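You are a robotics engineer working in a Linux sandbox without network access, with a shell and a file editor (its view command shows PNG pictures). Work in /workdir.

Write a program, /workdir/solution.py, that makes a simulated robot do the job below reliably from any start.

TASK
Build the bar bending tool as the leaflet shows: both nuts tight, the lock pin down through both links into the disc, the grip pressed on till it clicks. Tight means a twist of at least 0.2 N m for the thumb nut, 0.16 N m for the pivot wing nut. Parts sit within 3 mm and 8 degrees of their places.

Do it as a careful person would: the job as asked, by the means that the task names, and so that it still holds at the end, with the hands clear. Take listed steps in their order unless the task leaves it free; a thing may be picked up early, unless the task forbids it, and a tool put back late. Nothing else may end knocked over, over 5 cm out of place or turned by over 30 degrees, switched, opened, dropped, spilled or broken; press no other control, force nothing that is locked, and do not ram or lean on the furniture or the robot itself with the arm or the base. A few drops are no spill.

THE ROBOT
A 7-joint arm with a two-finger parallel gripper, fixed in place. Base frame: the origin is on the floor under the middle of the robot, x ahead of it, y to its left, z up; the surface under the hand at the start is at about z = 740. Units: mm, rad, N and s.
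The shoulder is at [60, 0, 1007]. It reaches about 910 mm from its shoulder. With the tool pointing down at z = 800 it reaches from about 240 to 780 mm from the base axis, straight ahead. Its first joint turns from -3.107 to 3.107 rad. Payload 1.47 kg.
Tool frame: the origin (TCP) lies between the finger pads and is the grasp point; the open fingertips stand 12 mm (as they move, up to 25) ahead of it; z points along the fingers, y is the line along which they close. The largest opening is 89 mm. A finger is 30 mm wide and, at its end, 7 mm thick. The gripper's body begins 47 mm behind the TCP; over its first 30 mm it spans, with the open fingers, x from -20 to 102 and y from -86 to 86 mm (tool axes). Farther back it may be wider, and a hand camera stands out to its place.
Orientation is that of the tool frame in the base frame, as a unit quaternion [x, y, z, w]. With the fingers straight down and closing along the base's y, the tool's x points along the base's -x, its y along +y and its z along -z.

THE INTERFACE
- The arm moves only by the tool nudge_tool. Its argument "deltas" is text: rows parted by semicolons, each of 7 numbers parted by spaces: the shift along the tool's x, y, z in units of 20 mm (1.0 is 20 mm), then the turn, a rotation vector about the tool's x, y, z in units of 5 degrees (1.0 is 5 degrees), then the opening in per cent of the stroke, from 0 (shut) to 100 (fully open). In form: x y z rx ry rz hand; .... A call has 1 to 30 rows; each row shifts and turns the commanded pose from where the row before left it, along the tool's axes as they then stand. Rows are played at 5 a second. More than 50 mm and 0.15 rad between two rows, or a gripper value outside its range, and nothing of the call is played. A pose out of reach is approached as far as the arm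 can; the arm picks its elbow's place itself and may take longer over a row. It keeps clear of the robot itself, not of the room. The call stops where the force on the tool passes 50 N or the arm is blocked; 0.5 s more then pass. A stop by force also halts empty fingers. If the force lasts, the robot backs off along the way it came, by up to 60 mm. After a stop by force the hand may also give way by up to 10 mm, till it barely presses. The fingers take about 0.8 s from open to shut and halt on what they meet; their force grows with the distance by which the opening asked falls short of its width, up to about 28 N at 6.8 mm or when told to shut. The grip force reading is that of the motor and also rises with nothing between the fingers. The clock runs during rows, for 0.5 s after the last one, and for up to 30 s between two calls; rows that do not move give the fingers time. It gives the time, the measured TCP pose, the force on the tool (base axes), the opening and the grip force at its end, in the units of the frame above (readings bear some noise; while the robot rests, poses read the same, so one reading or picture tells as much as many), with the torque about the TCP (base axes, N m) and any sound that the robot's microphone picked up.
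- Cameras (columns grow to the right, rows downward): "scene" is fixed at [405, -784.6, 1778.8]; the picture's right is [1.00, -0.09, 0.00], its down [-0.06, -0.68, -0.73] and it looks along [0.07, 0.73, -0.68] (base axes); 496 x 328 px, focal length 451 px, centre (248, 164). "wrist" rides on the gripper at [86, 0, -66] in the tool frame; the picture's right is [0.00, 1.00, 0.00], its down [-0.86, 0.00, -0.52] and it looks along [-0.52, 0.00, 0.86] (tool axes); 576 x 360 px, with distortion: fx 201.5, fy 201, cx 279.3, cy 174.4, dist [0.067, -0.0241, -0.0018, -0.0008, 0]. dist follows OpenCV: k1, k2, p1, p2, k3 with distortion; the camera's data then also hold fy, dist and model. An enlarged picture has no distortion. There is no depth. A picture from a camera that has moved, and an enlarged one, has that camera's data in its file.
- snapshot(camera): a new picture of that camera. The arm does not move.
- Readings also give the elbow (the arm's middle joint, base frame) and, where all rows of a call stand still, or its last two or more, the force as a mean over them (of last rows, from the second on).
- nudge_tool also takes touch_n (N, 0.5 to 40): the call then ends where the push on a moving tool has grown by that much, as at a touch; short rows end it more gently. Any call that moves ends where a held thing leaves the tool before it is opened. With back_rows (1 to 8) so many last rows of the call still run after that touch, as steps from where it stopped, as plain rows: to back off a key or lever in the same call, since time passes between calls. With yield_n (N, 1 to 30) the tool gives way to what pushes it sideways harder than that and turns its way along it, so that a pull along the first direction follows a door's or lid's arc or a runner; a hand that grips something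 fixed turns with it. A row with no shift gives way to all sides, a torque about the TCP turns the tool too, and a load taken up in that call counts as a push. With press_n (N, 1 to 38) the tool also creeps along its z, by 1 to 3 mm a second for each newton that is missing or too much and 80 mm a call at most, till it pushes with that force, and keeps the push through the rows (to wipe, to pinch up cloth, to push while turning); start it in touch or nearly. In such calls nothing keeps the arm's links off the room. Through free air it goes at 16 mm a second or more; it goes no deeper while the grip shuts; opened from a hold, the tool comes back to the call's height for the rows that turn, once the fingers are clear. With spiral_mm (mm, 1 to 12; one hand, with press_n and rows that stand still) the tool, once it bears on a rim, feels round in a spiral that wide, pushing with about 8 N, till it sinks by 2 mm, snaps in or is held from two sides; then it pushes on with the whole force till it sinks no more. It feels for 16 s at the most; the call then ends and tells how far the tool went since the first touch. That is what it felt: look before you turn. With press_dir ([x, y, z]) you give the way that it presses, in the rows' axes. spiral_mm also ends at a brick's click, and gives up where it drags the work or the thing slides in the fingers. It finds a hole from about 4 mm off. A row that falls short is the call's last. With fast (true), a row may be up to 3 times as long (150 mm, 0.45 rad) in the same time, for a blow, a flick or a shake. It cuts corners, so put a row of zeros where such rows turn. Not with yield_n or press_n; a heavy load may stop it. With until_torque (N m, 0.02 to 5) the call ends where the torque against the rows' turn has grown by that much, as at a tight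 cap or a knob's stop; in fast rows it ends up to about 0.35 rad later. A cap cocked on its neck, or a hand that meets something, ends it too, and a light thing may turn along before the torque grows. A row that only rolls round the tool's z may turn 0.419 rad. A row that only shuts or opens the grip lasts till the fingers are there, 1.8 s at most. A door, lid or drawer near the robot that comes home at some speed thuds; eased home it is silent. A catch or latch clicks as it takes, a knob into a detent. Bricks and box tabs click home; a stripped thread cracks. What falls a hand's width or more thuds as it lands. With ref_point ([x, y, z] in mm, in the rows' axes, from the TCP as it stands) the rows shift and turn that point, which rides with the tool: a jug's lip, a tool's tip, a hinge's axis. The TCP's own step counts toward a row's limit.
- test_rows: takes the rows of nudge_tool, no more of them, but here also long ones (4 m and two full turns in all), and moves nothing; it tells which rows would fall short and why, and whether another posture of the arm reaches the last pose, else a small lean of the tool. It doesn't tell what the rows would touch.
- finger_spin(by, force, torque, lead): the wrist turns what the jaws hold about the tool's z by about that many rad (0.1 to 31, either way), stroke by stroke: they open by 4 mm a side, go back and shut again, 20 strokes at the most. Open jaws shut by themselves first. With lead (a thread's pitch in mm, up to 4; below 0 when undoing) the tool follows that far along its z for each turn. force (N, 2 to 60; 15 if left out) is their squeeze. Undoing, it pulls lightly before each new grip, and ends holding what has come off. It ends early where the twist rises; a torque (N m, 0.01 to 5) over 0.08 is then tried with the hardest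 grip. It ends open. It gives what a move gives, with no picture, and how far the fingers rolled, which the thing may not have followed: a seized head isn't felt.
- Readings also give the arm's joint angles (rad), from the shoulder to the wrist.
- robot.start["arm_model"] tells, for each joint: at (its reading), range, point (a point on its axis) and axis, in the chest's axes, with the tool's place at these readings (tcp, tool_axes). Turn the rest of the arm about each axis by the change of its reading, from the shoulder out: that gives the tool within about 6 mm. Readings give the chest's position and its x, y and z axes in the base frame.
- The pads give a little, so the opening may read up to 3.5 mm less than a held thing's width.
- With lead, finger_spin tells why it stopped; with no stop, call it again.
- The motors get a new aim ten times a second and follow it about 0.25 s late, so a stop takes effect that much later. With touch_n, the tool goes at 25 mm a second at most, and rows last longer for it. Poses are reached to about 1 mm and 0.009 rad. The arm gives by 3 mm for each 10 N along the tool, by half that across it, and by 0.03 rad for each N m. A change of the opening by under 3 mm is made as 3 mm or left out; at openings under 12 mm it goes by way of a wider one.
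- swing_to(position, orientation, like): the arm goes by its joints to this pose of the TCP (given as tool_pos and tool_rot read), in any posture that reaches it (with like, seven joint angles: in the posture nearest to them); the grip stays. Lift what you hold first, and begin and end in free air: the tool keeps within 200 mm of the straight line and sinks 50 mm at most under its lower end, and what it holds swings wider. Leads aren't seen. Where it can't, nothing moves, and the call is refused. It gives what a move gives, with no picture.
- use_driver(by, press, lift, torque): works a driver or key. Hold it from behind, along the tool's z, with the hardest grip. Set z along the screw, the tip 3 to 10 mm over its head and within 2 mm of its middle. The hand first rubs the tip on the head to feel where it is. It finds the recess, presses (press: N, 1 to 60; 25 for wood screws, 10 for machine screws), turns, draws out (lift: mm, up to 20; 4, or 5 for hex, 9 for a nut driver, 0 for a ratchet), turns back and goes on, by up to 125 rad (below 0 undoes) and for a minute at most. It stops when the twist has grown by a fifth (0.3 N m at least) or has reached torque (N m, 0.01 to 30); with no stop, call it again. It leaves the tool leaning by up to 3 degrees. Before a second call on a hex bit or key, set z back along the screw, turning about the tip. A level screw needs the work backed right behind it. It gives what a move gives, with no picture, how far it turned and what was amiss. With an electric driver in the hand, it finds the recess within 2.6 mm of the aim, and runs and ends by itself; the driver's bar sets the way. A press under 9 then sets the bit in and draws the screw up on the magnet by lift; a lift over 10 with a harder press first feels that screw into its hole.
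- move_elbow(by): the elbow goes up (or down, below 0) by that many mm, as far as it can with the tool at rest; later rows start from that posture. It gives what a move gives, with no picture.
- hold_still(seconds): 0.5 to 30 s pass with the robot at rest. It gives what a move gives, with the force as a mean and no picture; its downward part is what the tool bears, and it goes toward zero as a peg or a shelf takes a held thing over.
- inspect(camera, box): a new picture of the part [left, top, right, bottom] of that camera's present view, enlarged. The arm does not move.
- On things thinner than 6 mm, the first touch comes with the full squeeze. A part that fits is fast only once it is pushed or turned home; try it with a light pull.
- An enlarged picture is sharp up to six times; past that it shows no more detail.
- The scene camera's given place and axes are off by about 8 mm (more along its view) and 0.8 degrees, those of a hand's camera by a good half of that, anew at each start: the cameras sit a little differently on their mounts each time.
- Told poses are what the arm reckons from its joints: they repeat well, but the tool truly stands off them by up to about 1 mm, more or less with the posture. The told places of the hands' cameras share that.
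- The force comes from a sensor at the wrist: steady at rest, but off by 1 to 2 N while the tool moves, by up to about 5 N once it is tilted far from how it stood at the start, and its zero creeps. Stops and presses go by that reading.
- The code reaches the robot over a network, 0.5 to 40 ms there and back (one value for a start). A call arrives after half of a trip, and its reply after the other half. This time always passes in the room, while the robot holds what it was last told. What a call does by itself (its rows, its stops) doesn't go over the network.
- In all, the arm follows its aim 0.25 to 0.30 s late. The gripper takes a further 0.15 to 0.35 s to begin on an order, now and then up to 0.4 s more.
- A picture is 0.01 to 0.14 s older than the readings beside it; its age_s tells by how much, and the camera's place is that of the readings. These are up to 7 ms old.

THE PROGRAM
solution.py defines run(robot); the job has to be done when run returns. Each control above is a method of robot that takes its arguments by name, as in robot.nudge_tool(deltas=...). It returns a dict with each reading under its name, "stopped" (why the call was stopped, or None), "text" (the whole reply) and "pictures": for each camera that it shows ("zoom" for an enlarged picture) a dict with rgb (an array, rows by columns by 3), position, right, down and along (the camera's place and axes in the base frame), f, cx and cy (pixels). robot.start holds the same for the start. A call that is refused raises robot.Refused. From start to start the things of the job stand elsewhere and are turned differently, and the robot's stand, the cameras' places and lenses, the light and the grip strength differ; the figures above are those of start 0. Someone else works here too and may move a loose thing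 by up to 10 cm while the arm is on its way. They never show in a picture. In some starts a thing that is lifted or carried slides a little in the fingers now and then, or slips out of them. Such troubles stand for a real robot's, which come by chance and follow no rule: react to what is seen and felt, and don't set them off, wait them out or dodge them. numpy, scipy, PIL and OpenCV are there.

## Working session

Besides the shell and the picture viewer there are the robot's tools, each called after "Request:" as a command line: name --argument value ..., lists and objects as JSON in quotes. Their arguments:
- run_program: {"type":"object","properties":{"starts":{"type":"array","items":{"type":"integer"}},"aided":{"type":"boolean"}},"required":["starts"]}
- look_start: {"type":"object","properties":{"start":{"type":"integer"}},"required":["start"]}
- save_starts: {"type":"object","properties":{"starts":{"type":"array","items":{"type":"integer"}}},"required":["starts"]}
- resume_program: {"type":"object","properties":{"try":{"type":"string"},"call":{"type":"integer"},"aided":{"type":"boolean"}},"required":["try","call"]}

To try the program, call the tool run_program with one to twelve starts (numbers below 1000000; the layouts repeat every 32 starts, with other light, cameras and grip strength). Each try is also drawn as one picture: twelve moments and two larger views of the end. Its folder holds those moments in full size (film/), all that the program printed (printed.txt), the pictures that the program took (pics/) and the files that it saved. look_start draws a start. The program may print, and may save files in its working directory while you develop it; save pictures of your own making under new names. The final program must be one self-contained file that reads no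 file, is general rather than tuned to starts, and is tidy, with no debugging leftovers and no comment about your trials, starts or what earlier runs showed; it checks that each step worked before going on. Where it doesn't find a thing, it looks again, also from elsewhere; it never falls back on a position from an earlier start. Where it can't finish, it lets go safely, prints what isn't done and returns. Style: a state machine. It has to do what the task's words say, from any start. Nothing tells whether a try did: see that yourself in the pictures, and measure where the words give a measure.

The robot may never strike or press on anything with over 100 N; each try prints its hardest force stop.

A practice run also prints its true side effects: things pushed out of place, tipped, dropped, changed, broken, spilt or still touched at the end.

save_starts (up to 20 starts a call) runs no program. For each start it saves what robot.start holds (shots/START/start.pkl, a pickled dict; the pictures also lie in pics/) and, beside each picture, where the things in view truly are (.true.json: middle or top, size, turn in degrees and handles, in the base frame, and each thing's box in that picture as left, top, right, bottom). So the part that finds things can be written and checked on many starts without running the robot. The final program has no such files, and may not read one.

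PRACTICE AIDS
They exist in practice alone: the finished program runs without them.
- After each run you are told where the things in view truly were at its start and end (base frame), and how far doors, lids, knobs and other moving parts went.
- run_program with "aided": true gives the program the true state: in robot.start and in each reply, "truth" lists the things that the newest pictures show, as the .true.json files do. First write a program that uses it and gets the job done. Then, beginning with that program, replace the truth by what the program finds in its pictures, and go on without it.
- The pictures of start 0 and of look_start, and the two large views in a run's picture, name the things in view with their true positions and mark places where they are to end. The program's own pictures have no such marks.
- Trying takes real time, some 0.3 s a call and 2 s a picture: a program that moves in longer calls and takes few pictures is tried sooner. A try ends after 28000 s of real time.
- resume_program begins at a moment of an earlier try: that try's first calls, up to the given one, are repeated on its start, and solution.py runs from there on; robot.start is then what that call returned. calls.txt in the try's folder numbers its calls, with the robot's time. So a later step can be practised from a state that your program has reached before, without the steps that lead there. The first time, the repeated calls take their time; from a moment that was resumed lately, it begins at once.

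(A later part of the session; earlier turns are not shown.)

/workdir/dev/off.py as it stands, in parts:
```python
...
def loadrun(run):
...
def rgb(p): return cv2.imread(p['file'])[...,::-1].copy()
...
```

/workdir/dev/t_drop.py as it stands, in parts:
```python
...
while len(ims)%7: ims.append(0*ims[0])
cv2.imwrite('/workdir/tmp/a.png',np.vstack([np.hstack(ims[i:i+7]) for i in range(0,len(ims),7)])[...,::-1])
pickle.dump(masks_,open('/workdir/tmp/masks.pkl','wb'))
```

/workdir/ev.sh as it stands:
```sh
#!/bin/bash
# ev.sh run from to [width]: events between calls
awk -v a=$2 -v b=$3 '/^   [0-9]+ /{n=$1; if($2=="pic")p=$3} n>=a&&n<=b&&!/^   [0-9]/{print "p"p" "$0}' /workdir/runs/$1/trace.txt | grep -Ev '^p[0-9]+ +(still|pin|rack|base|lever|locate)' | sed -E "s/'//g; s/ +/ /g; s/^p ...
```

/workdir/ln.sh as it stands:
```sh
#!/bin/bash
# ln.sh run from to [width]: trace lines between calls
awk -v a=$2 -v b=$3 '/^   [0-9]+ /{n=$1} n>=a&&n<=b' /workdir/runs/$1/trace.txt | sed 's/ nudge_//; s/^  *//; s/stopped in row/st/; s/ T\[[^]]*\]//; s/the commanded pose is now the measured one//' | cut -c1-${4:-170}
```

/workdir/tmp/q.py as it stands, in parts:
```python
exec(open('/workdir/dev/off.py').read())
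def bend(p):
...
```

```bash
cd /workdir && ./ln.sh 024_start12 118 119 150; ./ln.sh 024_start12 130 131 150;./ln.sh 024_start12 163 164 150; ./ev.sh 024_start0 135 153 90;  ./ev.sh 024_start7 115 124 90; ./ev.sh 024_start7 178 233 90; ./ev.sh 024_start3 404 484 60; ./ev.sh 024_start9 288 302 90
```

```text
118 t164.1 n17 {touch_n: 4} p[859.8,175.0,789.9] F[-1.1,0.5,-0.2] w0.0/21.8 j7 0.028 st 17 TOUCH
119 t168.5 n19 {press_n: 9} p[789.1,197.0,767.8] F[3.8,-1.4,7.8] w0.0/22.4 j7 0.131 
130 t182.9 n16 {touch_n: 4} p[850.0,184.4,790.0] F[-1.5,0.5,-0.2] w0.0/23.0 j7 0.007 st 16 TOUCH
131 t187.3 n19 {press_n: 9} p[777.2,167.0,768.2] F[4.6,1.9,9.4] w0.0/22.8 j7 0.016 
163 t242.5 n16 {touch_n: 4} p[857.8,190.1,785.1] F[-0.7,0.8,1.4] w0.0/22.1 j7 -1.436 
164 t247.1 n20 {press_n: 9} p[783.6,172.7,784.7] F[0.8,1.3,8.4] w0.0/22.8 j7 -1.297 
p69 !! ALIGN INJECTED drop
RECOVER@137;REVIEW@138;p71 check 0.13 [-0.31 -0.21 -0.47] 0.00;SEARCH@142;p73 seen [319 454 747] [lock pin/0/84 0.48, lock pin/0/80 0.44, lock pin/0/77 0.35, lock p;p74 seen [326 400 748] [thumb nut/1/0 0.42, thumb nut/0/140 0.40, pressure roller/1/0 0.39;p75 seen [373 443 747] [shouldered pin/0/120 0.39, plain stop pin/1/0 0.36, wing nut/1/0 0
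CHOOSE@147;p76 seen [327 399 748] [thumb nut/1/0 0.36, thumb nut/-1/-90 0.31, thumb nut/0/140 0.31, p;p76 made out thumb nut 0.37 [326.59 398.55 746.44] [-0.15 -0.02 0.99];p76 second 0.37;p76 !! CHOOSE a second look does not show the thumb nut
RECOVER@149;REVIEW@150;SEARCH@152;
INSERT@116;p61 insert False [ 0.14 0.48 -0.17];CHECK@119;p62 check 0.84 [ 0.12 0.51 -0.04] -0.00
CHOOSE@120;p63 seen [-13 569 751] [anvil block/1/0 0.88, anvil block/1/0 0.88, anvil block/0/149 0.37;p63 second 0.88;p63 plan True 1.88 [ 0 0 31.41] [ 0 0 -1];TAKE@122;p64 hover 0.03 [0.06 0.47 0 ];p64 !! TAKE the anvil block is not where it was
RECOVER@124;
REVIEW@178;SEARCH@180;p86 seen [155 744 744] [thrust washer/1/0 0.54, pressure roller/1/0 0.39, thumb nut/1/0 0.;p88 made out thumb nut 0.36 [154.85 737.97 754.51] [-1 0 0.06];p89 made out thumb nut 0.63 [100.06 701.93 751.09] [-0.06 -0.03 -1 ];p90 made out thumb nut 0.52 [127.4 797.48 753.53] [-0.98 0.01 0.19];p91 seen [100 703 751] [thumb nut/-1/154 0.48];p91 made out thumb nut 0.48 [ 99.62 702.55 749.31] [-0.08 0.07 -0.99];p91 second 0.48
CHOOSE@190;p92 seen [100 703 749] [thumb nut/-1/-142 0.50];p92 made out thumb nut 0.48 [ 99.54 702.53 749.01] [-0.09 0.07 -0.99];p92 second 0.48;p92 plan False 4.45 [ -6.09 0 -11.48] [0.26 0 0.97];TAKE@192;p93 hover 0.50 [1.43 0.61 0 ];p94 in hand first 0.40;p94 in hand 0.40 [ 0.31 -0.69 1.15] [ 0.02 0.38 -0 ];PUT_ASIDE@198;p95 in hand first 0.41;p95 in hand 0.41 [-0.53 -0.1 0.37] [0.03 0.74 0.01];REVIEW@203;SEARCH@205;p98 seen [ 4 528 744] [thrust washer/1/0 0.87, thumb nut/1/0 0.56, thumb nut/-1/-90 0.53, ;p100 made out thumb nut 0.63 [ 3.88 527.77 750.26] [-0 0.01 -1 ];p101 seen [ 4 528 750] [thumb nut/-1/-96 0.43];p101 made out thumb nut 0.44 [ 4 527.66 752.37] [ 0.03 0.04 -1 ];p101 second 0.44
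CHOOSE@213;p102 seen [ 4 528 752] [thumb nut/-1/-49 0.48];p102 made out thumb nut 0.43 [ 4.05 527.69 752 ] [ 0.05 0.04 -1 ];p102 second 0.43;p102 plan False 1.91 [ 0 0 -9.66] [-0 0 1];TAKE@215;p103 hover 0.24 [-2.99 0.7 0 ];p103 !! TAKE the thumb nut is not where it was
RECOVER@217;REVIEW@218;SEARCH@220;p107 made out thumb nut 0.66 [ 3.48 526.94 750.61] [-0.06 -0.11 -0.99];p108 seen [ 3 527 751] [thumb nut/-1/119 0.44];p108 made out thumb nut 0.44 [ 3.54 526.23 752.93] [-0.04 -0.08 -1 ];p108 second 0.44
CHOOSE@227;p109 seen [ 4 526 753] [thumb nut/-1/117 0.46];p109 made out thumb nut 0.41 [ 3.54 526.22 753.07] [-0.08 -0.07 -0.99];p109 second 0.41;p109 !! CHOOSE a second look does not show the thumb nut
RECOVER@229;REVIEW@230;SEARCH@232;
p165 in hand 0.72 [-0.15 0.17 -0.13] [-0.01 -0.12 0.08];PUT_ASIDE@404;p165 !! PUT_ASIDE INJECTED drop
RECOVER@408;REVIEW@409;SEARCH@411;p168 seen [ 508 -290 745] [plain stop pin/0/150 0.45, plain 
CHOOSE@414;p169 seen [ 508 -290 745] [plain stop pin/0/150 0.33, plain ;p169 made out plain stop pin 0.63 [ 506.7 -292.84 744.44] [-;p169 second 0.63;p169 plan False 0.05 [21.61 0 39.75] [-1 0 -0];TAKE@416;p170 hover 0.71 [-0.5 -0.14 0 ];p171 in hand 0.75 [-0.53 0.3 -0.45] [-0.01 -0.84 0.08];PUT_ASIDE@422;p171 !! PUT_ASIDE INJECTED drop
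RECOVER@426;REVIEW@427;SEARCH@429;p174 seen [ 508 -293 745] [plain stop pin/0/-30 0.35, plain ;p176 made out plain stop pin 0.37 [ 465.48 -443.85 745.13] [;p177 made out plain stop pin 0.71 [ 509.77 -289.66 744.77] [;p178 seen [ 510 -289 745] [plain stop pin/0/151 0.61];p178 made out plain stop pin 0.74 [ 509.79 -289.69 745.25] [;p178 second 0.74
CHOOSE@438;p179 seen [ 510 -290 745] [plain stop pin/-0/150 0.64];p179 made out plain stop pin 0.76 [ 509.78 -289.68 745.11] [;p179 second 0.76;p179 plan False 0.02 [21.61 0 39.75] [-1 0 -0];TAKE@440;p180 hover 0.76 [ 0.23 -0.01 0 ];p181 in hand 0.79 [-0.27 0.72 -0.27] [-0.03 -0.18 -0.06];PUT_ASIDE@446;p182 in hand 0.77 [-0.7 0.56 0.02] [-0.02 0.05 0.14];REVIEW@452;SEARCH@454;p185 seen [373 337 745] [plain stop pin/0/60 0.56, plain sto
CHOOSE@458;p186 seen [373 338 745] [plain stop pin/0/60 0.43, plain sto;p186 made out plain stop pin 0.59 [372.84 337.68 743.98] [-1;p186 second 0.59;p186 plan False 0.02 [21.61 0 39.75] [-1 0 -0];TAKE@460;p187 hover 0.75 [-0.35 0.09 0 ];p188 in hand 0.75 [-0.28 0.97 -0.22] [-0.04 -0.68 -0.04];PUT_ASIDE@466;p188 !! PUT_ASIDE INJECTED drop
RECOVER@470;REVIEW@471;SEARCH@473;p191 seen [370 345 751] [wing nut/1/0 0.43, large former/0/1;p193 made out plain stop pin 0.68 [369.97 341.22 745.95] [-1;p194 made out plain stop pin 0.28 [415.81 149.65 768.99] [-1;p195 made out plain stop pin 0.32 [474.26 156.39 780.53] [-0;p196 seen [369 341 746] [plain stop pin/0/59 0.51];p196 made out plain stop pin 0.66 [368.53 341.43 744.67] [-1;p196 second 0.66
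CHOOSE@483;
p113 !! ALIGN INJECTED drop
RECOVER@289;REVIEW@290;p115 check 0.09 [-1.55 -0.7 14.34] 0.00;SEARCH@294;p118 made out stop roller 0.57 [ 476.56 -188.6 795.75] [-0.09 0.04 0.99];p119 seen [ 476 -188 796] [stop roller/1/26 0.39];p119 made out stop roller 0.33 [ 475.48 -189.69 799.89] [-0.24 -0.02 0.97];p119 second 0.33;
```

```bash
cd /workdir && cat > dev/show2.py <<'E'
"""show2.py run:n,n run:n ... -> tmp/a.png (3 per row)"""
exec(open('/workdir/dev/off.py').read())
ims=[]
for a in sys.argv[1:]:
    run,ns=a.split(':'); start,log,pics=loadrun(run)
    for n in ns.split(','):
        im=cv2.resize(rgb(pics[int(n)]),(384,240),interpolation=cv2.INTER_AREA); cv2.putText(im,run[-2:]+':'+n,(4,16),0,.5,(255,255,0),1); ims.append(im)
while len(ims)%3 and len(ims)>3: ims.append(0*ims[0])
cv2.imwrite('/workdir/tmp/a.png',np.vstack([np.hstack(ims[i:i+3]) for i in range(0,len(ims),3)])[...,::-1])
E
python3 dev/show2.py 024_start7:85,86 024_start0:74,76 024_start9:118,119
```

```text
(no output)
```

View /workdir/tmp/a.png

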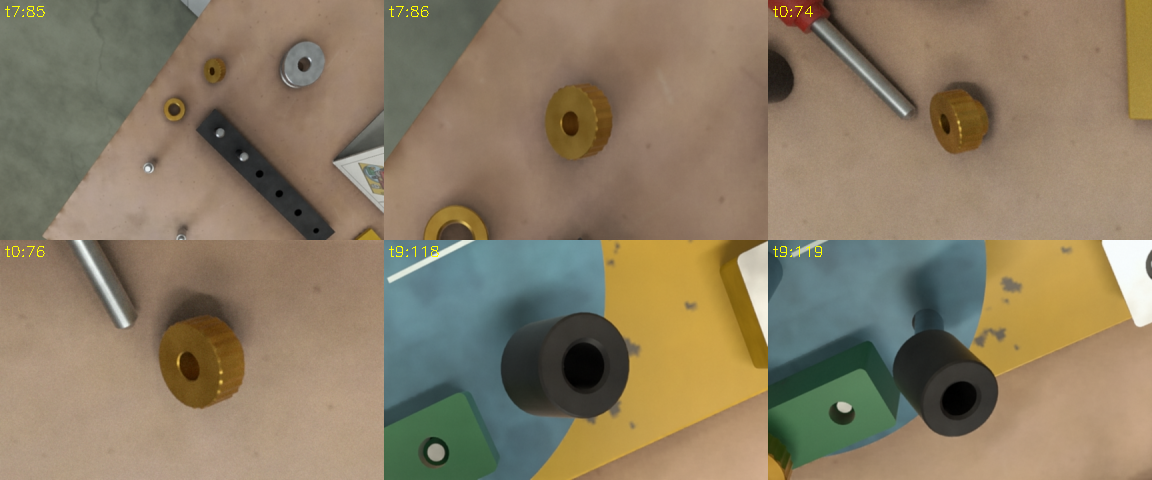

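```bash
cd /workdir && ./ln.sh 024_start3 200 207 130 | grep -v 'pic\|^seen\|^second\|^=='; ./ln.sh 024_start7 169 177 130| grep -v 'pic\|^seen\|^second\|^=='; grep -c 'PUT_ASIDE 3' runs/0[12]*/trace.txt | grep -v ':0' | tr '\n' ' '
```

```text
made out thumb nut 0.75 [505.31  99.15 774.67] [-0.87 -0.03  0.49]
plan False 5.28 [10.54  0.   30.28] [-0.71  0.   -0.71]
201 t307.7 n5  p[515.3,89.4,839.7] F[0.9,0.0,-0.3] w35.9/0.1 j7 0.845 
hover 0.77 [-0.07  1.    0.  ]
203 t311.4 n15 {touch_n: 5} p[514.8,90.2,794.1] F[0.7,0.1,-0.2] w35.9/0.2 j7 0.852 
204 t312.5 n1  p[514.8,90.2,794.2] F[0.9,0.0,-0.2] w26.9/27.7 j7 0.852 
205 t314.3 n6  p[514.6,90.2,839.1] F[0.7,0.1,-0.6] w26.9/27.8 j7 0.867 
in hand 0.78 [-0.18  0.04  0.16] [-0.    0.03 -0.  ]
207 t318.1 n28  p[499.1,-175.9,994.2] F[-0.8,-1.0,-0.7] w0.0/22.5 j7 -0.091 heard: thud | st 16: the held thing left the tool; 
!! PUT_ASIDE the hand did not get to its place (st 16: the held thing left the tool)
169 t250.5 n15  p[198.3,755.0,898.0] F[0.7,-0.7,-1.4] w0.0/23.1 j7 0.047 
plan False 4.89 [ 4.6   0.   31.22] [-0.5   0.   -0.87]
171 t252.6 n6  p[207.4,806.3,815.8] F[0.7,-0.5,-1.7] w36.0/0.0 j7 0.154 
hover 0.69 [ 0.11 -0.31  0.  ]
173 t256.2 n15 {touch_n: 5} p[207.6,805.4,771.0] F[0.6,-0.4,-1.5] w36.0/0.1 j7 0.159 
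174 t257.5 n1  p[207.5,805.4,771.0] F[0.6,-0.6,-1.4] w27.2/27.6 j7 0.159 
175 t259.3 n6  p[207.4,805.1,815.1] F[0.8,-0.7,-2.3] w27.2/28.2 j7 0.155 
in hand 0.77 [ 0.19 -0.25  0.12] [-0.02  0.83 -0.01]
177 t261.2 n17  p[122.8,685.6,836.4] F[1.7,-0.8,-1.5] w0.0/22.6 j7 0.518 st 7: the held thing left the tool; 
!! PUT_ASIDE the hand did not get to its place (st 7: the held thing left the tool)
runs/024_start3/trace.txt:3 runs/024_start6/trace.txt:4 runs/024_start7/trace.txt:2 
```

```bash
cd /workdir && wc -l src/*.py && cat mk.sh && cat src/p1_geom.py src/p2_models.py
```

```text
  266 src/p1_geom.py
  228 src/p2_models.py
  134 src/p3_fit.py
  269 src/p4_see.py
  196 src/p5_arm.py
  245 src/p6_bench.py
  150 src/p7_plan.py
  396 src/p8_job.py
 1884 total
#!/bin/bash
# mk.sh STOP [run call]
cd /workdir; cat src/p*.py $X dev/tail.py > solution.py; echo "_STOP=${1:-99}; _FROM=('$2',${3:-0})" >> solution.py; python3 -B -c "import solution"; python3 dev/lint.py
"""Builds the bar bending tool of the leaflet. Lengths are in mm, angles in rad, poses are 4 x 4 matrices."""
from dataclasses import dataclass, replace
from enum import Enum, auto
from functools import cached_property, lru_cache
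from itertools import combinations, product, takewhile

import cv2
import numpy as np
from scipy.spatial.transform import Rotation

DEG = np.pi / 180
TABLE_Z = 740.0
SHOULDER = np.array([60.0, 0.0, 1007.0])
X, Y, Z = np.eye(3)


# ---------------------------------------------------------------- poses

def shift(x, y=None, z=None):
    pose = np.eye(4)
    pose[:3, 3] = x if y is None else (x, y, z)
    return pose


def turn(rotvec):
    pose = np.eye(4)
    pose[:3, :3] = cv2.Rodrigues(np.asarray(rotvec, float))[0]
    return pose


def frame(origin, y_axis, z_axis):
    pose = shift(origin)
    pose[:3, :3] = np.column_stack([np.cross(y_axis, z_axis), y_axis, z_axis])
    return pose


def inverse(pose):
    back = np.eye(4)
    back[:3, :3] = pose[:3, :3].T
    back[:3, 3] = -pose[:3, 3] @ pose[:3, :3]
    return back


def apply(pose, points):
    return np.asarray(points, float) @ pose[:3, :3].T + pose[:3, 3]


def about(point, rotvec):
    return shift(point) @ turn(rotvec) @ shift(-np.asarray(point))


def raised(pose, height):
    return shift(0, 0, height) @ pose


def rotvec_of(pose):
    return Rotation.from_matrix(pose[:3, :3]).as_rotvec()


def norm(vectors):
    return np.linalg.norm(vectors, axis=-1)


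def unit(vectors):
    return vectors / np.maximum(norm(vectors), 1e-9)[..., None]


def heading(vector):
    return np.arctan2(vector[1], vector[0])


def level(angle):
    return np.array([np.cos(angle), np.sin(angle), 0.0])


def wrap(angle, period=2 * np.pi):
    return (angle + period / 2) % period - period / 2


# ---------------------------------------------------------------- solids

@dataclass(eq=False)
class Prism:
    """A box with rounded upright edges (a cylinder if fully rounded); without a colour it is a bore."""
    place: np.ndarray
    half: np.ndarray
    corner: float
    colour: str = None
    bevel: tuple = (0.0, 0.0)

    def ring(self, spacing):
        """Points round the cross-section, and their outward normals."""
        core = self.half[:2] - self.corner
        points, normals = [], []
        for k, signs in enumerate(((1, 1), (-1, 1), (-1, -1), (1, -1))):
            centre = np.r_[core * signs, 0.0]
            count = max(int(self.corner * np.pi / 2 / spacing + 0.37), 4 if self.corner > 2.9 else 0)
            for i in range(count):
                normals.append(level((k + (i + 0.5) / count) * np.pi / 2))
                points.append(centre + self.corner * normals[-1])
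            length = 2 * core[k % 2]
            count = int(length / spacing + 0.77)
            for i in range(count):
                normals.append(level((k + 1) * np.pi / 2))
                points.append(centre + self.corner * normals[-1] + level((k + 2) * np.pi / 2) * length * (i + 0.5) / count)
        return np.array(points), np.array(normals)

    @cached_property
    def hull(self):
        ring = self.ring(max(4.0, self.half.max() / 20))[0]
        ring = np.r_[ring, [self.half * (x, y, 0) for x in (-1, 1) for y in (-1, 1)]] if not self.corner else ring
        return apply(self.place, np.r_[ring - self.half * Z, ring + self.half * Z])

    def rims(self, spacing):
        """Rows of point, tangent and the normals of the two faces that meet there."""
        points, out = self.ring(spacing)
        along = np.cross(Z, out)
        out = out if self.colour else -out
        rows = []
        for side, bevel in zip((-1, 1), self.bevel):
            if bevel is None:
                continue
            end = np.tile(side * Z, (len(points), 1))
            rim = points + end * self.half[2]
            wall = out if self.colour else end
            slope = unit(wall + end)
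            if bevel:
                rows.append(np.stack([rim - end * bevel, along, wall, slope], 1))
            rows.append(np.stack([rim - out * bevel, along, slope if bevel else wall, end], 1))
        rows = np.concatenate(rows) @ self.place[:3, :3].T
        rows[:, 0] += self.place[:3, 3]
        return rows

    def uprights(self, directions, spacing):
        """Points on the upright lines that lie farthest out in the given level directions."""
        low, high = (side * (self.half[2] - (bevel or 0)) for side, bevel in zip((-1, 1), self.bevel))
        count = int((high - low) / spacing + 0.77)
        heights = low + (high - low) * (np.arange(count) + 0.5) / max(count, 1)
        feet = np.sign(directions) * np.r_[self.half[:2] - self.corner, 0] + self.corner * directions
        return apply(self.place, (feet[:, None] + heights[:, None] * Z).reshape(-1, 3))

    def flanks(self, eye, spacing):
        """Points on the two upright lines that bound the prism as seen from the eye."""
        eye = apply(inverse(self.place), eye)
        spread = np.arccos(min(1.0, self.corner / max(norm(eye[:2]), 1e-6)))
        sides = [level(heading(eye) + side * spread) for side in (-1, 1) if spread > 0.5]
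        return self.uprights(np.reshape(sides, (-1, 3)), spacing)


def block(colour, length, width, z0, z1, x=0.0, y=0.0, corner=0.0, bevel=(0.0, 0.0), on=np.eye(4)):
    return Prism(on @ shift(x, y, (z0 + z1) / 2), np.array([length, width, z1 - z0]) / 2, corner, colour, bevel)


def rod(colour, diameter, z0, z1, x=0.0, y=0.0, bevel=(0.0, 0.0)):
    return block(colour, diameter, diameter, z0, z1, x, y, diameter / 2, bevel)


def bore(diameter, z0, z1, x=0.0, y=0.0, bevel=(0.0, 0.0)):
    return rod(None, diameter, z0, z1, x, y, bevel)


class Shape:
    """Solids, each followed by its bores."""

    def __init__(self, *prisms, spacing=2.5):
        self.prisms = prisms
        self.solids = [prism for prism in prisms if prism.colour]
        self.spacing = spacing

    @cached_property
    def rims(self):
        return [prism.rims(self.spacing) for prism in self.prisms]

    @cached_property
    def skeleton(self):
        """Points along the edges of the solids, for clearance tests."""
        diagonals = np.array([level((k + 0.5) * np.pi / 2) for k in range(4)])
        points = []
        for prism in self.solids:
            spacing = max(3.5, prism.half.max() / 6)
            points += [prism.rims(spacing)[:, 0], prism.uprights(diagonals, spacing)]
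        return np.concatenate(points)

    @cached_property
    def middle(self):
        return (self.skeleton.min(0) + self.skeleton.max(0)) / 2

    @cached_property
    def radius(self):
        return norm(self.skeleton - self.middle).max()


@dataclass(eq=False)
class Thing:
    """A shape in its place. One that was seen has a score, its blob, views and rivals: what else it might be."""
    name: str
    shape: Shape
    pose: np.ndarray
    score: float = 0.0
    blob: object = None
    views: tuple = ()
    rivals: tuple = ()

    @property
    def middle(self):
        return apply(self.pose, self.shape.middle)

    @property
    def skeleton(self):
        return apply(self.pose, self.shape.skeleton)

    def at(self, pose):
        return Thing(self.name, self.shape, pose, self.score)


class Bodies:
    """The solids of several things, for distance and line-of-sight tests."""

    def __init__(self, things):
        solids = [(thing.pose @ prism.place, prism) for thing in things for prism in thing.shape.solids]
        places = np.reshape([place for place, _ in solids], (-1, 4, 4))
        self.axes, self.centres = places[:, :3, :3], places[:, None, :3, 3]
        self.half = np.reshape([prism.half for _, prism in solids], (-1, 1, 3))
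        self.corner = np.reshape([prism.corner for _, prism in solids], (-1, 1))

    def distance(self, points):
        """Signed distance of each point from the nearest solid."""
        over = np.abs((points - self.centres) @ self.axes) - self.half
        x, y, z = over[..., 0] + self.corner, over[..., 1] + self.corner, over[..., 2]
        side = np.hypot(np.maximum(x, 0), np.maximum(y, 0)) + np.minimum(np.maximum(x, y), 0) - self.corner
        whole = np.hypot(np.maximum(side, 0), np.maximum(z, 0)) + np.minimum(np.maximum(side, z), 0)
        return whole.min(0, initial=1e3)

    def crossed(self, points, eye, grow=0.0):
        """For each solid and point: does the line from the point to the eye pass through the solid?"""
        start, way = (points - self.centres) @ self.axes, (eye - points) @ self.axes + 1e-9
        near, far = (-self.half - grow - start) / way, (self.half + grow - start) / way
        enter, leave = np.minimum(near, far).max(-1), np.maximum(near, far).min(-1)
        radius = norm(self.half[..., :2] - self.corner[..., None]) + self.corner + grow * np.where(self.corner, 1, 1.5)
        a, b = (way[..., :2] ** 2).sum(-1), (start * way)[..., :2].sum(-1)
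        square = b * b - a * ((start[..., :2] ** 2).sum(-1) - radius ** 2)
        root = np.sqrt(np.maximum(square, 0))
        enter, leave = np.maximum(enter, (-b - root) / a), np.minimum(leave, (root - b) / a)
        return (square > 0) & (np.maximum(enter, 0) < np.minimum(leave, 1))


def contour(thing, eye, others=()):
    """Points and tangents, in the thing's frame, of those of its edges that the eye sees."""
    shape, local_eye = thing.shape, apply(inverse(thing.pose), eye)
    points, tangents, owners, owner = [], [], [], -1
    for prism, rims in zip(shape.prisms, shape.rims):
        owner += bool(prism.colour)
        sight = unit(local_eye - rims[:, 0])
        facing = rims[(rims[:, 2:] * sight[:, None]).sum(-1).max(1) > 0.08]
        flanks = prism.flanks(local_eye, shape.spacing) if prism.colour else np.zeros((0, 3))
        points += [facing[:, 0], flanks]
        tangents += [facing[:, 1], np.tile(prism.place[:3, 2], (len(flanks), 1))]
        owners += [owner] * (len(facing) + len(flanks))
    points, tangents = np.concatenate(points), np.concatenate(tangents)
    placed = apply(thing.pose, points)
    foreign = np.arange(len(shape.solids))[:, None] != np.array(owners)
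    hidden = (Bodies([thing]).crossed(placed, eye, -0.1) & foreign).any(0)
    hidden |= Bodies(others).crossed(placed + 1.5 * unit(eye - placed), eye, 0.3).any(0)
    return points[~hidden], tangents[~hidden]


# ---------------------------------------------------------------- the kit

STOP_HOLES = {angle: 58 * level(angle * DEG) for angle in (-45, 45, 90, 135, 180)}
BASE = Shape(
    block("yellow", 275, 156, 0, 8, 52.5, bevel=(0, 1)),
    rod("blue", 150, 8, 24), bore(8.5, 8, 24, 66, bevel=(None, 0)),
    *(bore(10.5, 8, 24, x, y, (None, 0)) for x, y, _ in STOP_HOLES.values()),
    rod("steel", 14, 24, 72.5, bevel=(0, 2)), rod("steel", 7.9, 72.5, 85.5, bevel=(None, 1)),
    rod("steel", 8, 24, 59, -29, -50, (0, 1)), rod("steel", 8, 24, 40, 5, -50, (0, 1.5)),
    rod("steel", 14, 8, 30, 122, 54, (0, 2)), rod("steel", 14, 8, 30, 122, -54, (0, 2)),
    block("yellow", 20, 40, 8, 23.8, 122), block("yellow", 16, 40, 8, 31.8, 176), spacing=4)
RACK = Shape(block("black", 244, 36, 0, 18), *(bore(10.7, 4, 18, 40 * k - 100, bevel=(None, 0)) for k in range(6)), spacing=4)
LEAFLET = Shape(block("white", 420, 299, 0, 2, y=149.5, on=turn(62 * DEG * X)), block("white", 420, 186, 0, 2, y=97), spacing=8)
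WALL = Shape(block("white", 3000, 100, 0, 1200, y=245))

FLIP, ON_SIDE, ON_END = turn(np.pi * X), turn(np.pi / 2 * X), turn(np.pi / 2 * Y)
UPRIGHT = np.eye(4)


@dataclass
class Hold:
    """Where the pads can meet a part from both sides, given as points midway between them."""
    points: np.ndarray
    width: float
    across: np.ndarray
    cost: float = 0.0


def round_hold(diameter, *stretches):
    return [Hold(np.outer(np.concatenate([np.arange(z0, z1, 0.5) for z0, z1 in stretches]), Z), diameter, Y)]


def flat_hold(width, across, centre, size, cost=0.0):
    """Two flat faces of the given size: along the first and the second of the axes that lie in them."""
    axes = [axis for axis in (X, Y, Z) if not axis @ across]
    offsets = np.array(list(product(*(np.arange(0.5 - length / 2, length / 2) for length in size))))
    return [Hold(centre + offsets @ axes, width, side * across, cost) for side in (1, -1)]


@dataclass(eq=False)
class Kind:
    """A sort of part. It looks the same 'folds' times in a turn (0: round), and upside down if 'flips'."""
    name: str
    shape: Shape
    colour: str
    holds: list
    lies: tuple = (UPRIGHT, ON_END)
    folds: int = 0
    flips: bool = True

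    @cached_property
    def rests(self):
        """Its poses on a level top at z = 0, with its middle over the origin; the usual one first."""
        poses = [lie @ shift(-self.shape.middle) for lie in self.lies]
        return [raised(pose, -apply(pose, self.shape.skeleton)[:, 2].min()) for pose in poses]

    @cached_property
    def twins(self):
        """The turns that leave it looking the same, apart from those of a round part about its axis."""
        folds = max(self.folds, 1)
        overs = [UPRIGHT] + [about(self.shape.middle * Z, np.pi * X)] * self.flips
        return [turn(2 * np.pi * k / folds * Z) @ over for k in range(folds) for over in overs]

    @property
    def height(self):
        return 2 * self.shape.middle[2]


def ring_shape(colour, diameter, height, hole, bevel=0.8):
    return Shape(rod(colour, diameter, 0, height, bevel=(bevel, bevel)), bore(hole, 0, height, bevel=(1, 1)), spacing=2)


def former_shape(diameter, flange):
    return Shape(rod("steel", diameter, 0, flange, bevel=(0.8, 0)), bore(14.6, 0, 24, bevel=(1, None)),
                 rod("steel", diameter, 24 - flange, 24, bevel=(0, 0.8)), bore(14.6, 0, 24, bevel=(None, 1)))


def grip_shape(length, width):
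    """The grip's cross-section flattens between the fingers."""
    return Shape(block("black", length, width, 0, 52, corner=width / 2), bore(14.6, 0, 52, bevel=(1.2, None)),
                 block("black", length, width, 52, 62, corner=width / 2, bevel=(None, 2.6)))


def wing(side):
    upright = shift(0, 2.25, 0) @ ON_SIDE
    return block("steel", 19, 10.6, 0, 4.5, corner=3.5, on=upright @ shift(13.9 * side, 12.8, 0) @ turn(57 * side * DEG * Z))


SQUARE_FORMER = Kind("square former", Shape(block("steel", 34, 34, 0, 24, corner=2), bore(14.7, 0, 24)), "steel",
                     flat_hold(34, Y, (0, 0, 12), (30, 24)), folds=4)
SMALL_FORMER = Kind("small former", former_shape(36, 8.8), "steel", round_hold(36, (1, 8), (16, 23)))
LARGE_FORMER = Kind("large former", former_shape(48, 8.2), "steel", round_hold(48, (1, 8), (16, 23)))
ANVIL = Kind("anvil block", Shape(block("green", 64, 24, 0, 22, corner=2), bore(8.8, 0, 22, -17), bore(8.8, 0, 22, 17)),
             "green", flat_hold(24, Y, (0, 0, 11), (30, 22)) + flat_hold(22, Z, (0, 0, 11), (24, 24), 1),
             (UPRIGHT, ON_SIDE, ON_END), folds=2)
THUMB_NUT = Kind("thumb nut", Shape(rod("brass", 14, 0, 5.7, bevel=(0, None)), bore(8.5, 0, 17, bevel=(0.5, None)),
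                                    rod("brass", 26, 5.7, 17), bore(8.5, 0, 17, bevel=(None, 0.5)), spacing=2),
                 "brass", round_hold(26, (6, 17)), (UPRIGHT, FLIP, ON_END), flips=False)
STOP_PIN = Kind("plain stop pin", Shape(rod("steel", 10, 0, 54, bevel=(1.7, 1.7)), spacing=2), "steel",
                round_hold(10, (28, 52)))
STOP_ROLLER = Kind("stop roller", ring_shape("black", 24, 26, 10.6), "black", round_hold(24, (1, 25)))
LINK = Kind("lever link", Shape(block("red", 154, 28, 0, 8, 62, corner=8), bore(14.4, 0, 8), bore(8.6, 0, 8, 66),
                                *(bore(10.4, 0, 8, x) for x in (45, 96, 124))),
            "red", [hold for x in (70, 55, 85, 40, 105, 20) for hold in flat_hold(28, Y, (x, 0, 4), (30, 8), abs(x - 65) / 15)],
            (UPRIGHT,), folds=1)
SHOULDERED_PIN = Kind("shouldered pin", Shape(rod("steel", 10, 0, 7.5, bevel=(1.65, 0)), rod("steel", 10, 31.5, 39, bevel=(0, 1.65)),
                                              rod("steel", 14, 7.5, 31.5, bevel=(0.4, 0.4)), spacing=2),
                      "steel", round_hold(14, (8, 31)))
PRESSURE_ROLLER = Kind("pressure roller", ring_shape("brass", 30, 23.5, 14.6), "brass", round_hold(30, (1, 22.5)))
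HANDLE = Kind("lever handle", Shape(block("red", 56, 24, 0, 23.6, 14), bore(14.5, 0, 23.6), bore(14.5, 0, 23.6, 28),
                                    block("red", 82, 19.8, 0, 9.8, 83), rod("steel", 14, 9.8, 62, 110, bevel=(0, 2))),
              "red", flat_hold(24, Y, (27, 0, 12), (30, 23)) + flat_hold(23.6, Z, (27, 0, 11.8), (30, 24), 1)
              + flat_hold(19.8, Y, (62, 0, 5), (30, 9), 2) + flat_hold(14, X, (110, 0, 42), (1, 34), 3),
              (UPRIGHT, ON_SIDE, inverse(ON_SIDE)), folds=1, flips=False)
WASHER = Kind("thrust washer", ring_shape("brass", 28, 8, 14.6, 0.6), "brass", round_hold(28, (1, 7.5)))
WING_NUT = Kind("wing nut", Shape(rod("steel", 17.6, 0, 12, bevel=(0.5, 0.8)), bore(8.5, 0, 12, bevel=(0.6, 0.6)),
                                  wing(1), wing(-1), spacing=2),
                "steel", flat_hold(17.6, Y, (0, 0, 6), (1, 11)) + flat_hold(40, X, (0, 0, 16), (4, 5), 1),
                (UPRIGHT, FLIP, turn(115 * DEG * X), ON_SIDE), folds=2, flips=False)
LOCK_PIN = Kind("lock pin", Shape(rod("steel", 8, 0, 53, bevel=(1.8, None)), rod("red", 14, 53, 58, bevel=(0, None)),
                                  rod("red", 20, 58, 72, bevel=(1.5, 2.5)), spacing=2),
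                "red", round_hold(20, (59.5, 69.5)) + flat_hold(72, Z, (0, 0, 36), (4, 4), 2),
                (turn(84.2 * DEG * Y), FLIP), flips=False)
GRIP = Kind("grip", grip_shape(26, 26), "black", round_hold(26, (26, 59)) + flat_hold(62, Z, (0, 0, 31), (18, 18), 1),
            (ON_END, UPRIGHT, FLIP), flips=False)


@dataclass(eq=False)
class Step:
    """A part's seat in the base's frame, and the heights over it at which it meets a pin or a hole.

    It is first lowered to 'pause' over the seat; there, one that 'steers' can swing the lever."""
    kind: Kind
    seat: tuple
    entries: tuple
    torque: float = 0.0
    pause: float = 0.0
    steers: bool = False

    @property
    def on_lever(self):
        return self.kind is LINK or self.seat[1] == 0 < self.seat[0]


STEPS = (
    Step(SQUARE_FORMER, (122, -54, 8), (22,)),
    Step(SMALL_FORMER, (122, 54, 8), (22,)),
    Step(ANVIL, (-12, -50, 24), (35, 16)),
    Step(THUMB_NUT, (-29, -50, 46), (13,), torque=0.2),
    Step(STOP_PIN, STOP_HOLES[135] + 8 * Z, (16,)),
    Step(STOP_PIN, STOP_HOLES[-45] + 8 * Z, (16,)),
    Step(STOP_ROLLER, STOP_HOLES[135] + 24 * Z, (38,)),
    Step(STOP_ROLLER, STOP_HOLES[-45] + 24 * Z, (38,)),
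    Step(LINK, (0, 0, 24), (61.5, 48.5), steers=True),
    Step(LARGE_FORMER, (0, 0, 32), (53.5, 40.5)),
    Step(SHOULDERED_PIN, (45, 0, 24.5), (7.5,)),
    Step(SHOULDERED_PIN, (96, 0, 24.5), (7.5,), steers=True),
    Step(SHOULDERED_PIN, (124, 0, 24.5), (7.5,), steers=True),
    Step(PRESSURE_ROLLER, (45, 0, 32), (31.5, 24)),
    Step(HANDLE, (96, 0, 32), (31.5, 24), steers=True),
    Step(LINK, (0, 0, 56), (29.5, 16.5, 7.5), steers=True),
    Step(WASHER, (0, 0, 64), (21.5, 8.5)),
    Step(WING_NUT, (0, 0, 72.5), (13,), torque=0.16),
    Step(LOCK_PIN, (66, 0, 11), (53, 21, 13), pause=15.5, steers=True),
    Step(GRIP, (206, 0, 42), (52,), pause=20),
)
PITCH = 1.25
KINDS = {step.kind.name: step.kind for step in STEPS}


# ---------------------------------------------------------------- the robot's own shape and reach

FULL_OPENING = 88.7
CAMERA_MOUNT = frame((86.3, 0, -66.3), unit(np.array([-0.856, 0, -0.517])), unit(np.array([-0.517, 0, 0.856])))


def fingertip(width):
    """How far the fingertips stand ahead of the TCP at this opening."""
    return np.sqrt(55 ** 2 - (width / 2 - 8.9) ** 2) - 30.0


@lru_cache(maxsize=None)
def hand_shape(width, whole=True):
    tip, inner, prisms = fingertip(width), width / 2, []
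    for side in (UPRIGHT, turn(np.pi * Z)):
        prisms += [block("black", 30, 7, tip - 17, tip, y=inner + 3.5, on=side),
                   block("black", 30, 12, tip - 42, tip - 17, y=inner + 6, on=side),
                   block("black", 33, 15, tip - 54, tip - 41, y=inner + 8.5, on=side),
                   block("black", 30, 48, -9, 6, y=24, on=side @ shift(0, inner + 10, tip - 48) @ turn(-40 * DEG * X))]
    if whole:
        prisms += [block("white", 66, 108, -150, -47, corner=12), block("black", 22, max(132, width + 84), -90, -50),
                   block("black", 30, 38, -120, -68, -45), block("black", 40, 44, -102, -55, 89),
                   block("black", 60, 16, -140, -80, 60), rod("white", 96, -300, -150)]
    return Shape(*prisms)


def azimuth(point):
    return heading(np.asarray(point) - SHOULDER)


def tool_pose(point, twist=0.0, tilt=np.zeros(3)):
    """Fingers down, the camera turned by 'twist' from the side away from the robot, and then tilted."""
    return shift(point) @ turn(tilt) @ turn((azimuth(point) + twist) * Z) @ FLIP


def twist_and_tilt(pose):
    axis = np.cross(-Z, pose[:3, 2])
    tilt = unit(axis) * np.arctan2(norm(axis), -pose[2, 2])
    return wrap(heading((turn(-tilt) @ pose)[:3, 0]) - azimuth(pose[:3, 3])), tilt


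def posture(poses):
    """For tool poses, with the elbow up: is each within easy reach, where is the wrist, how lies the forearm."""
    point, finger = poses[..., :3, 3] - SHOULDER, poses[..., :3, 2]
    forearm = unit(point * (1, 1, 0))
    for _ in range(6):
        offset = unit(forearm - finger * (forearm * finger).sum(-1, keepdims=True))
        wrist = point - 247 * finger - 76 * offset
        span = np.maximum(norm(wrist), 1.0)
        pitch = np.arcsin(wrist[..., 2] / span) - 0.2225 - np.arccos(
            np.clip((351.2 ** 2 + span ** 2 - 297.7 ** 2) / (702.4 * span), -1, 1))
        forearm = unit(wrist * (1, 1, 0)) * np.cos(pitch)[..., None] + np.sin(pitch)[..., None] * Z
    bend, roll = (forearm * offset).sum(-1), (offset * poses[..., :3, 0]).sum(-1)
    ahead = (wrist * unit(point * (1, 1, 0))).sum(-1)
    easy = (span < 640) & (ahead > 105) & (bend > 0.25) & (roll > np.cos(np.where(ahead > 220, 160, 125) * DEG))
    return easy, wrist + SHOULDER, forearm
```

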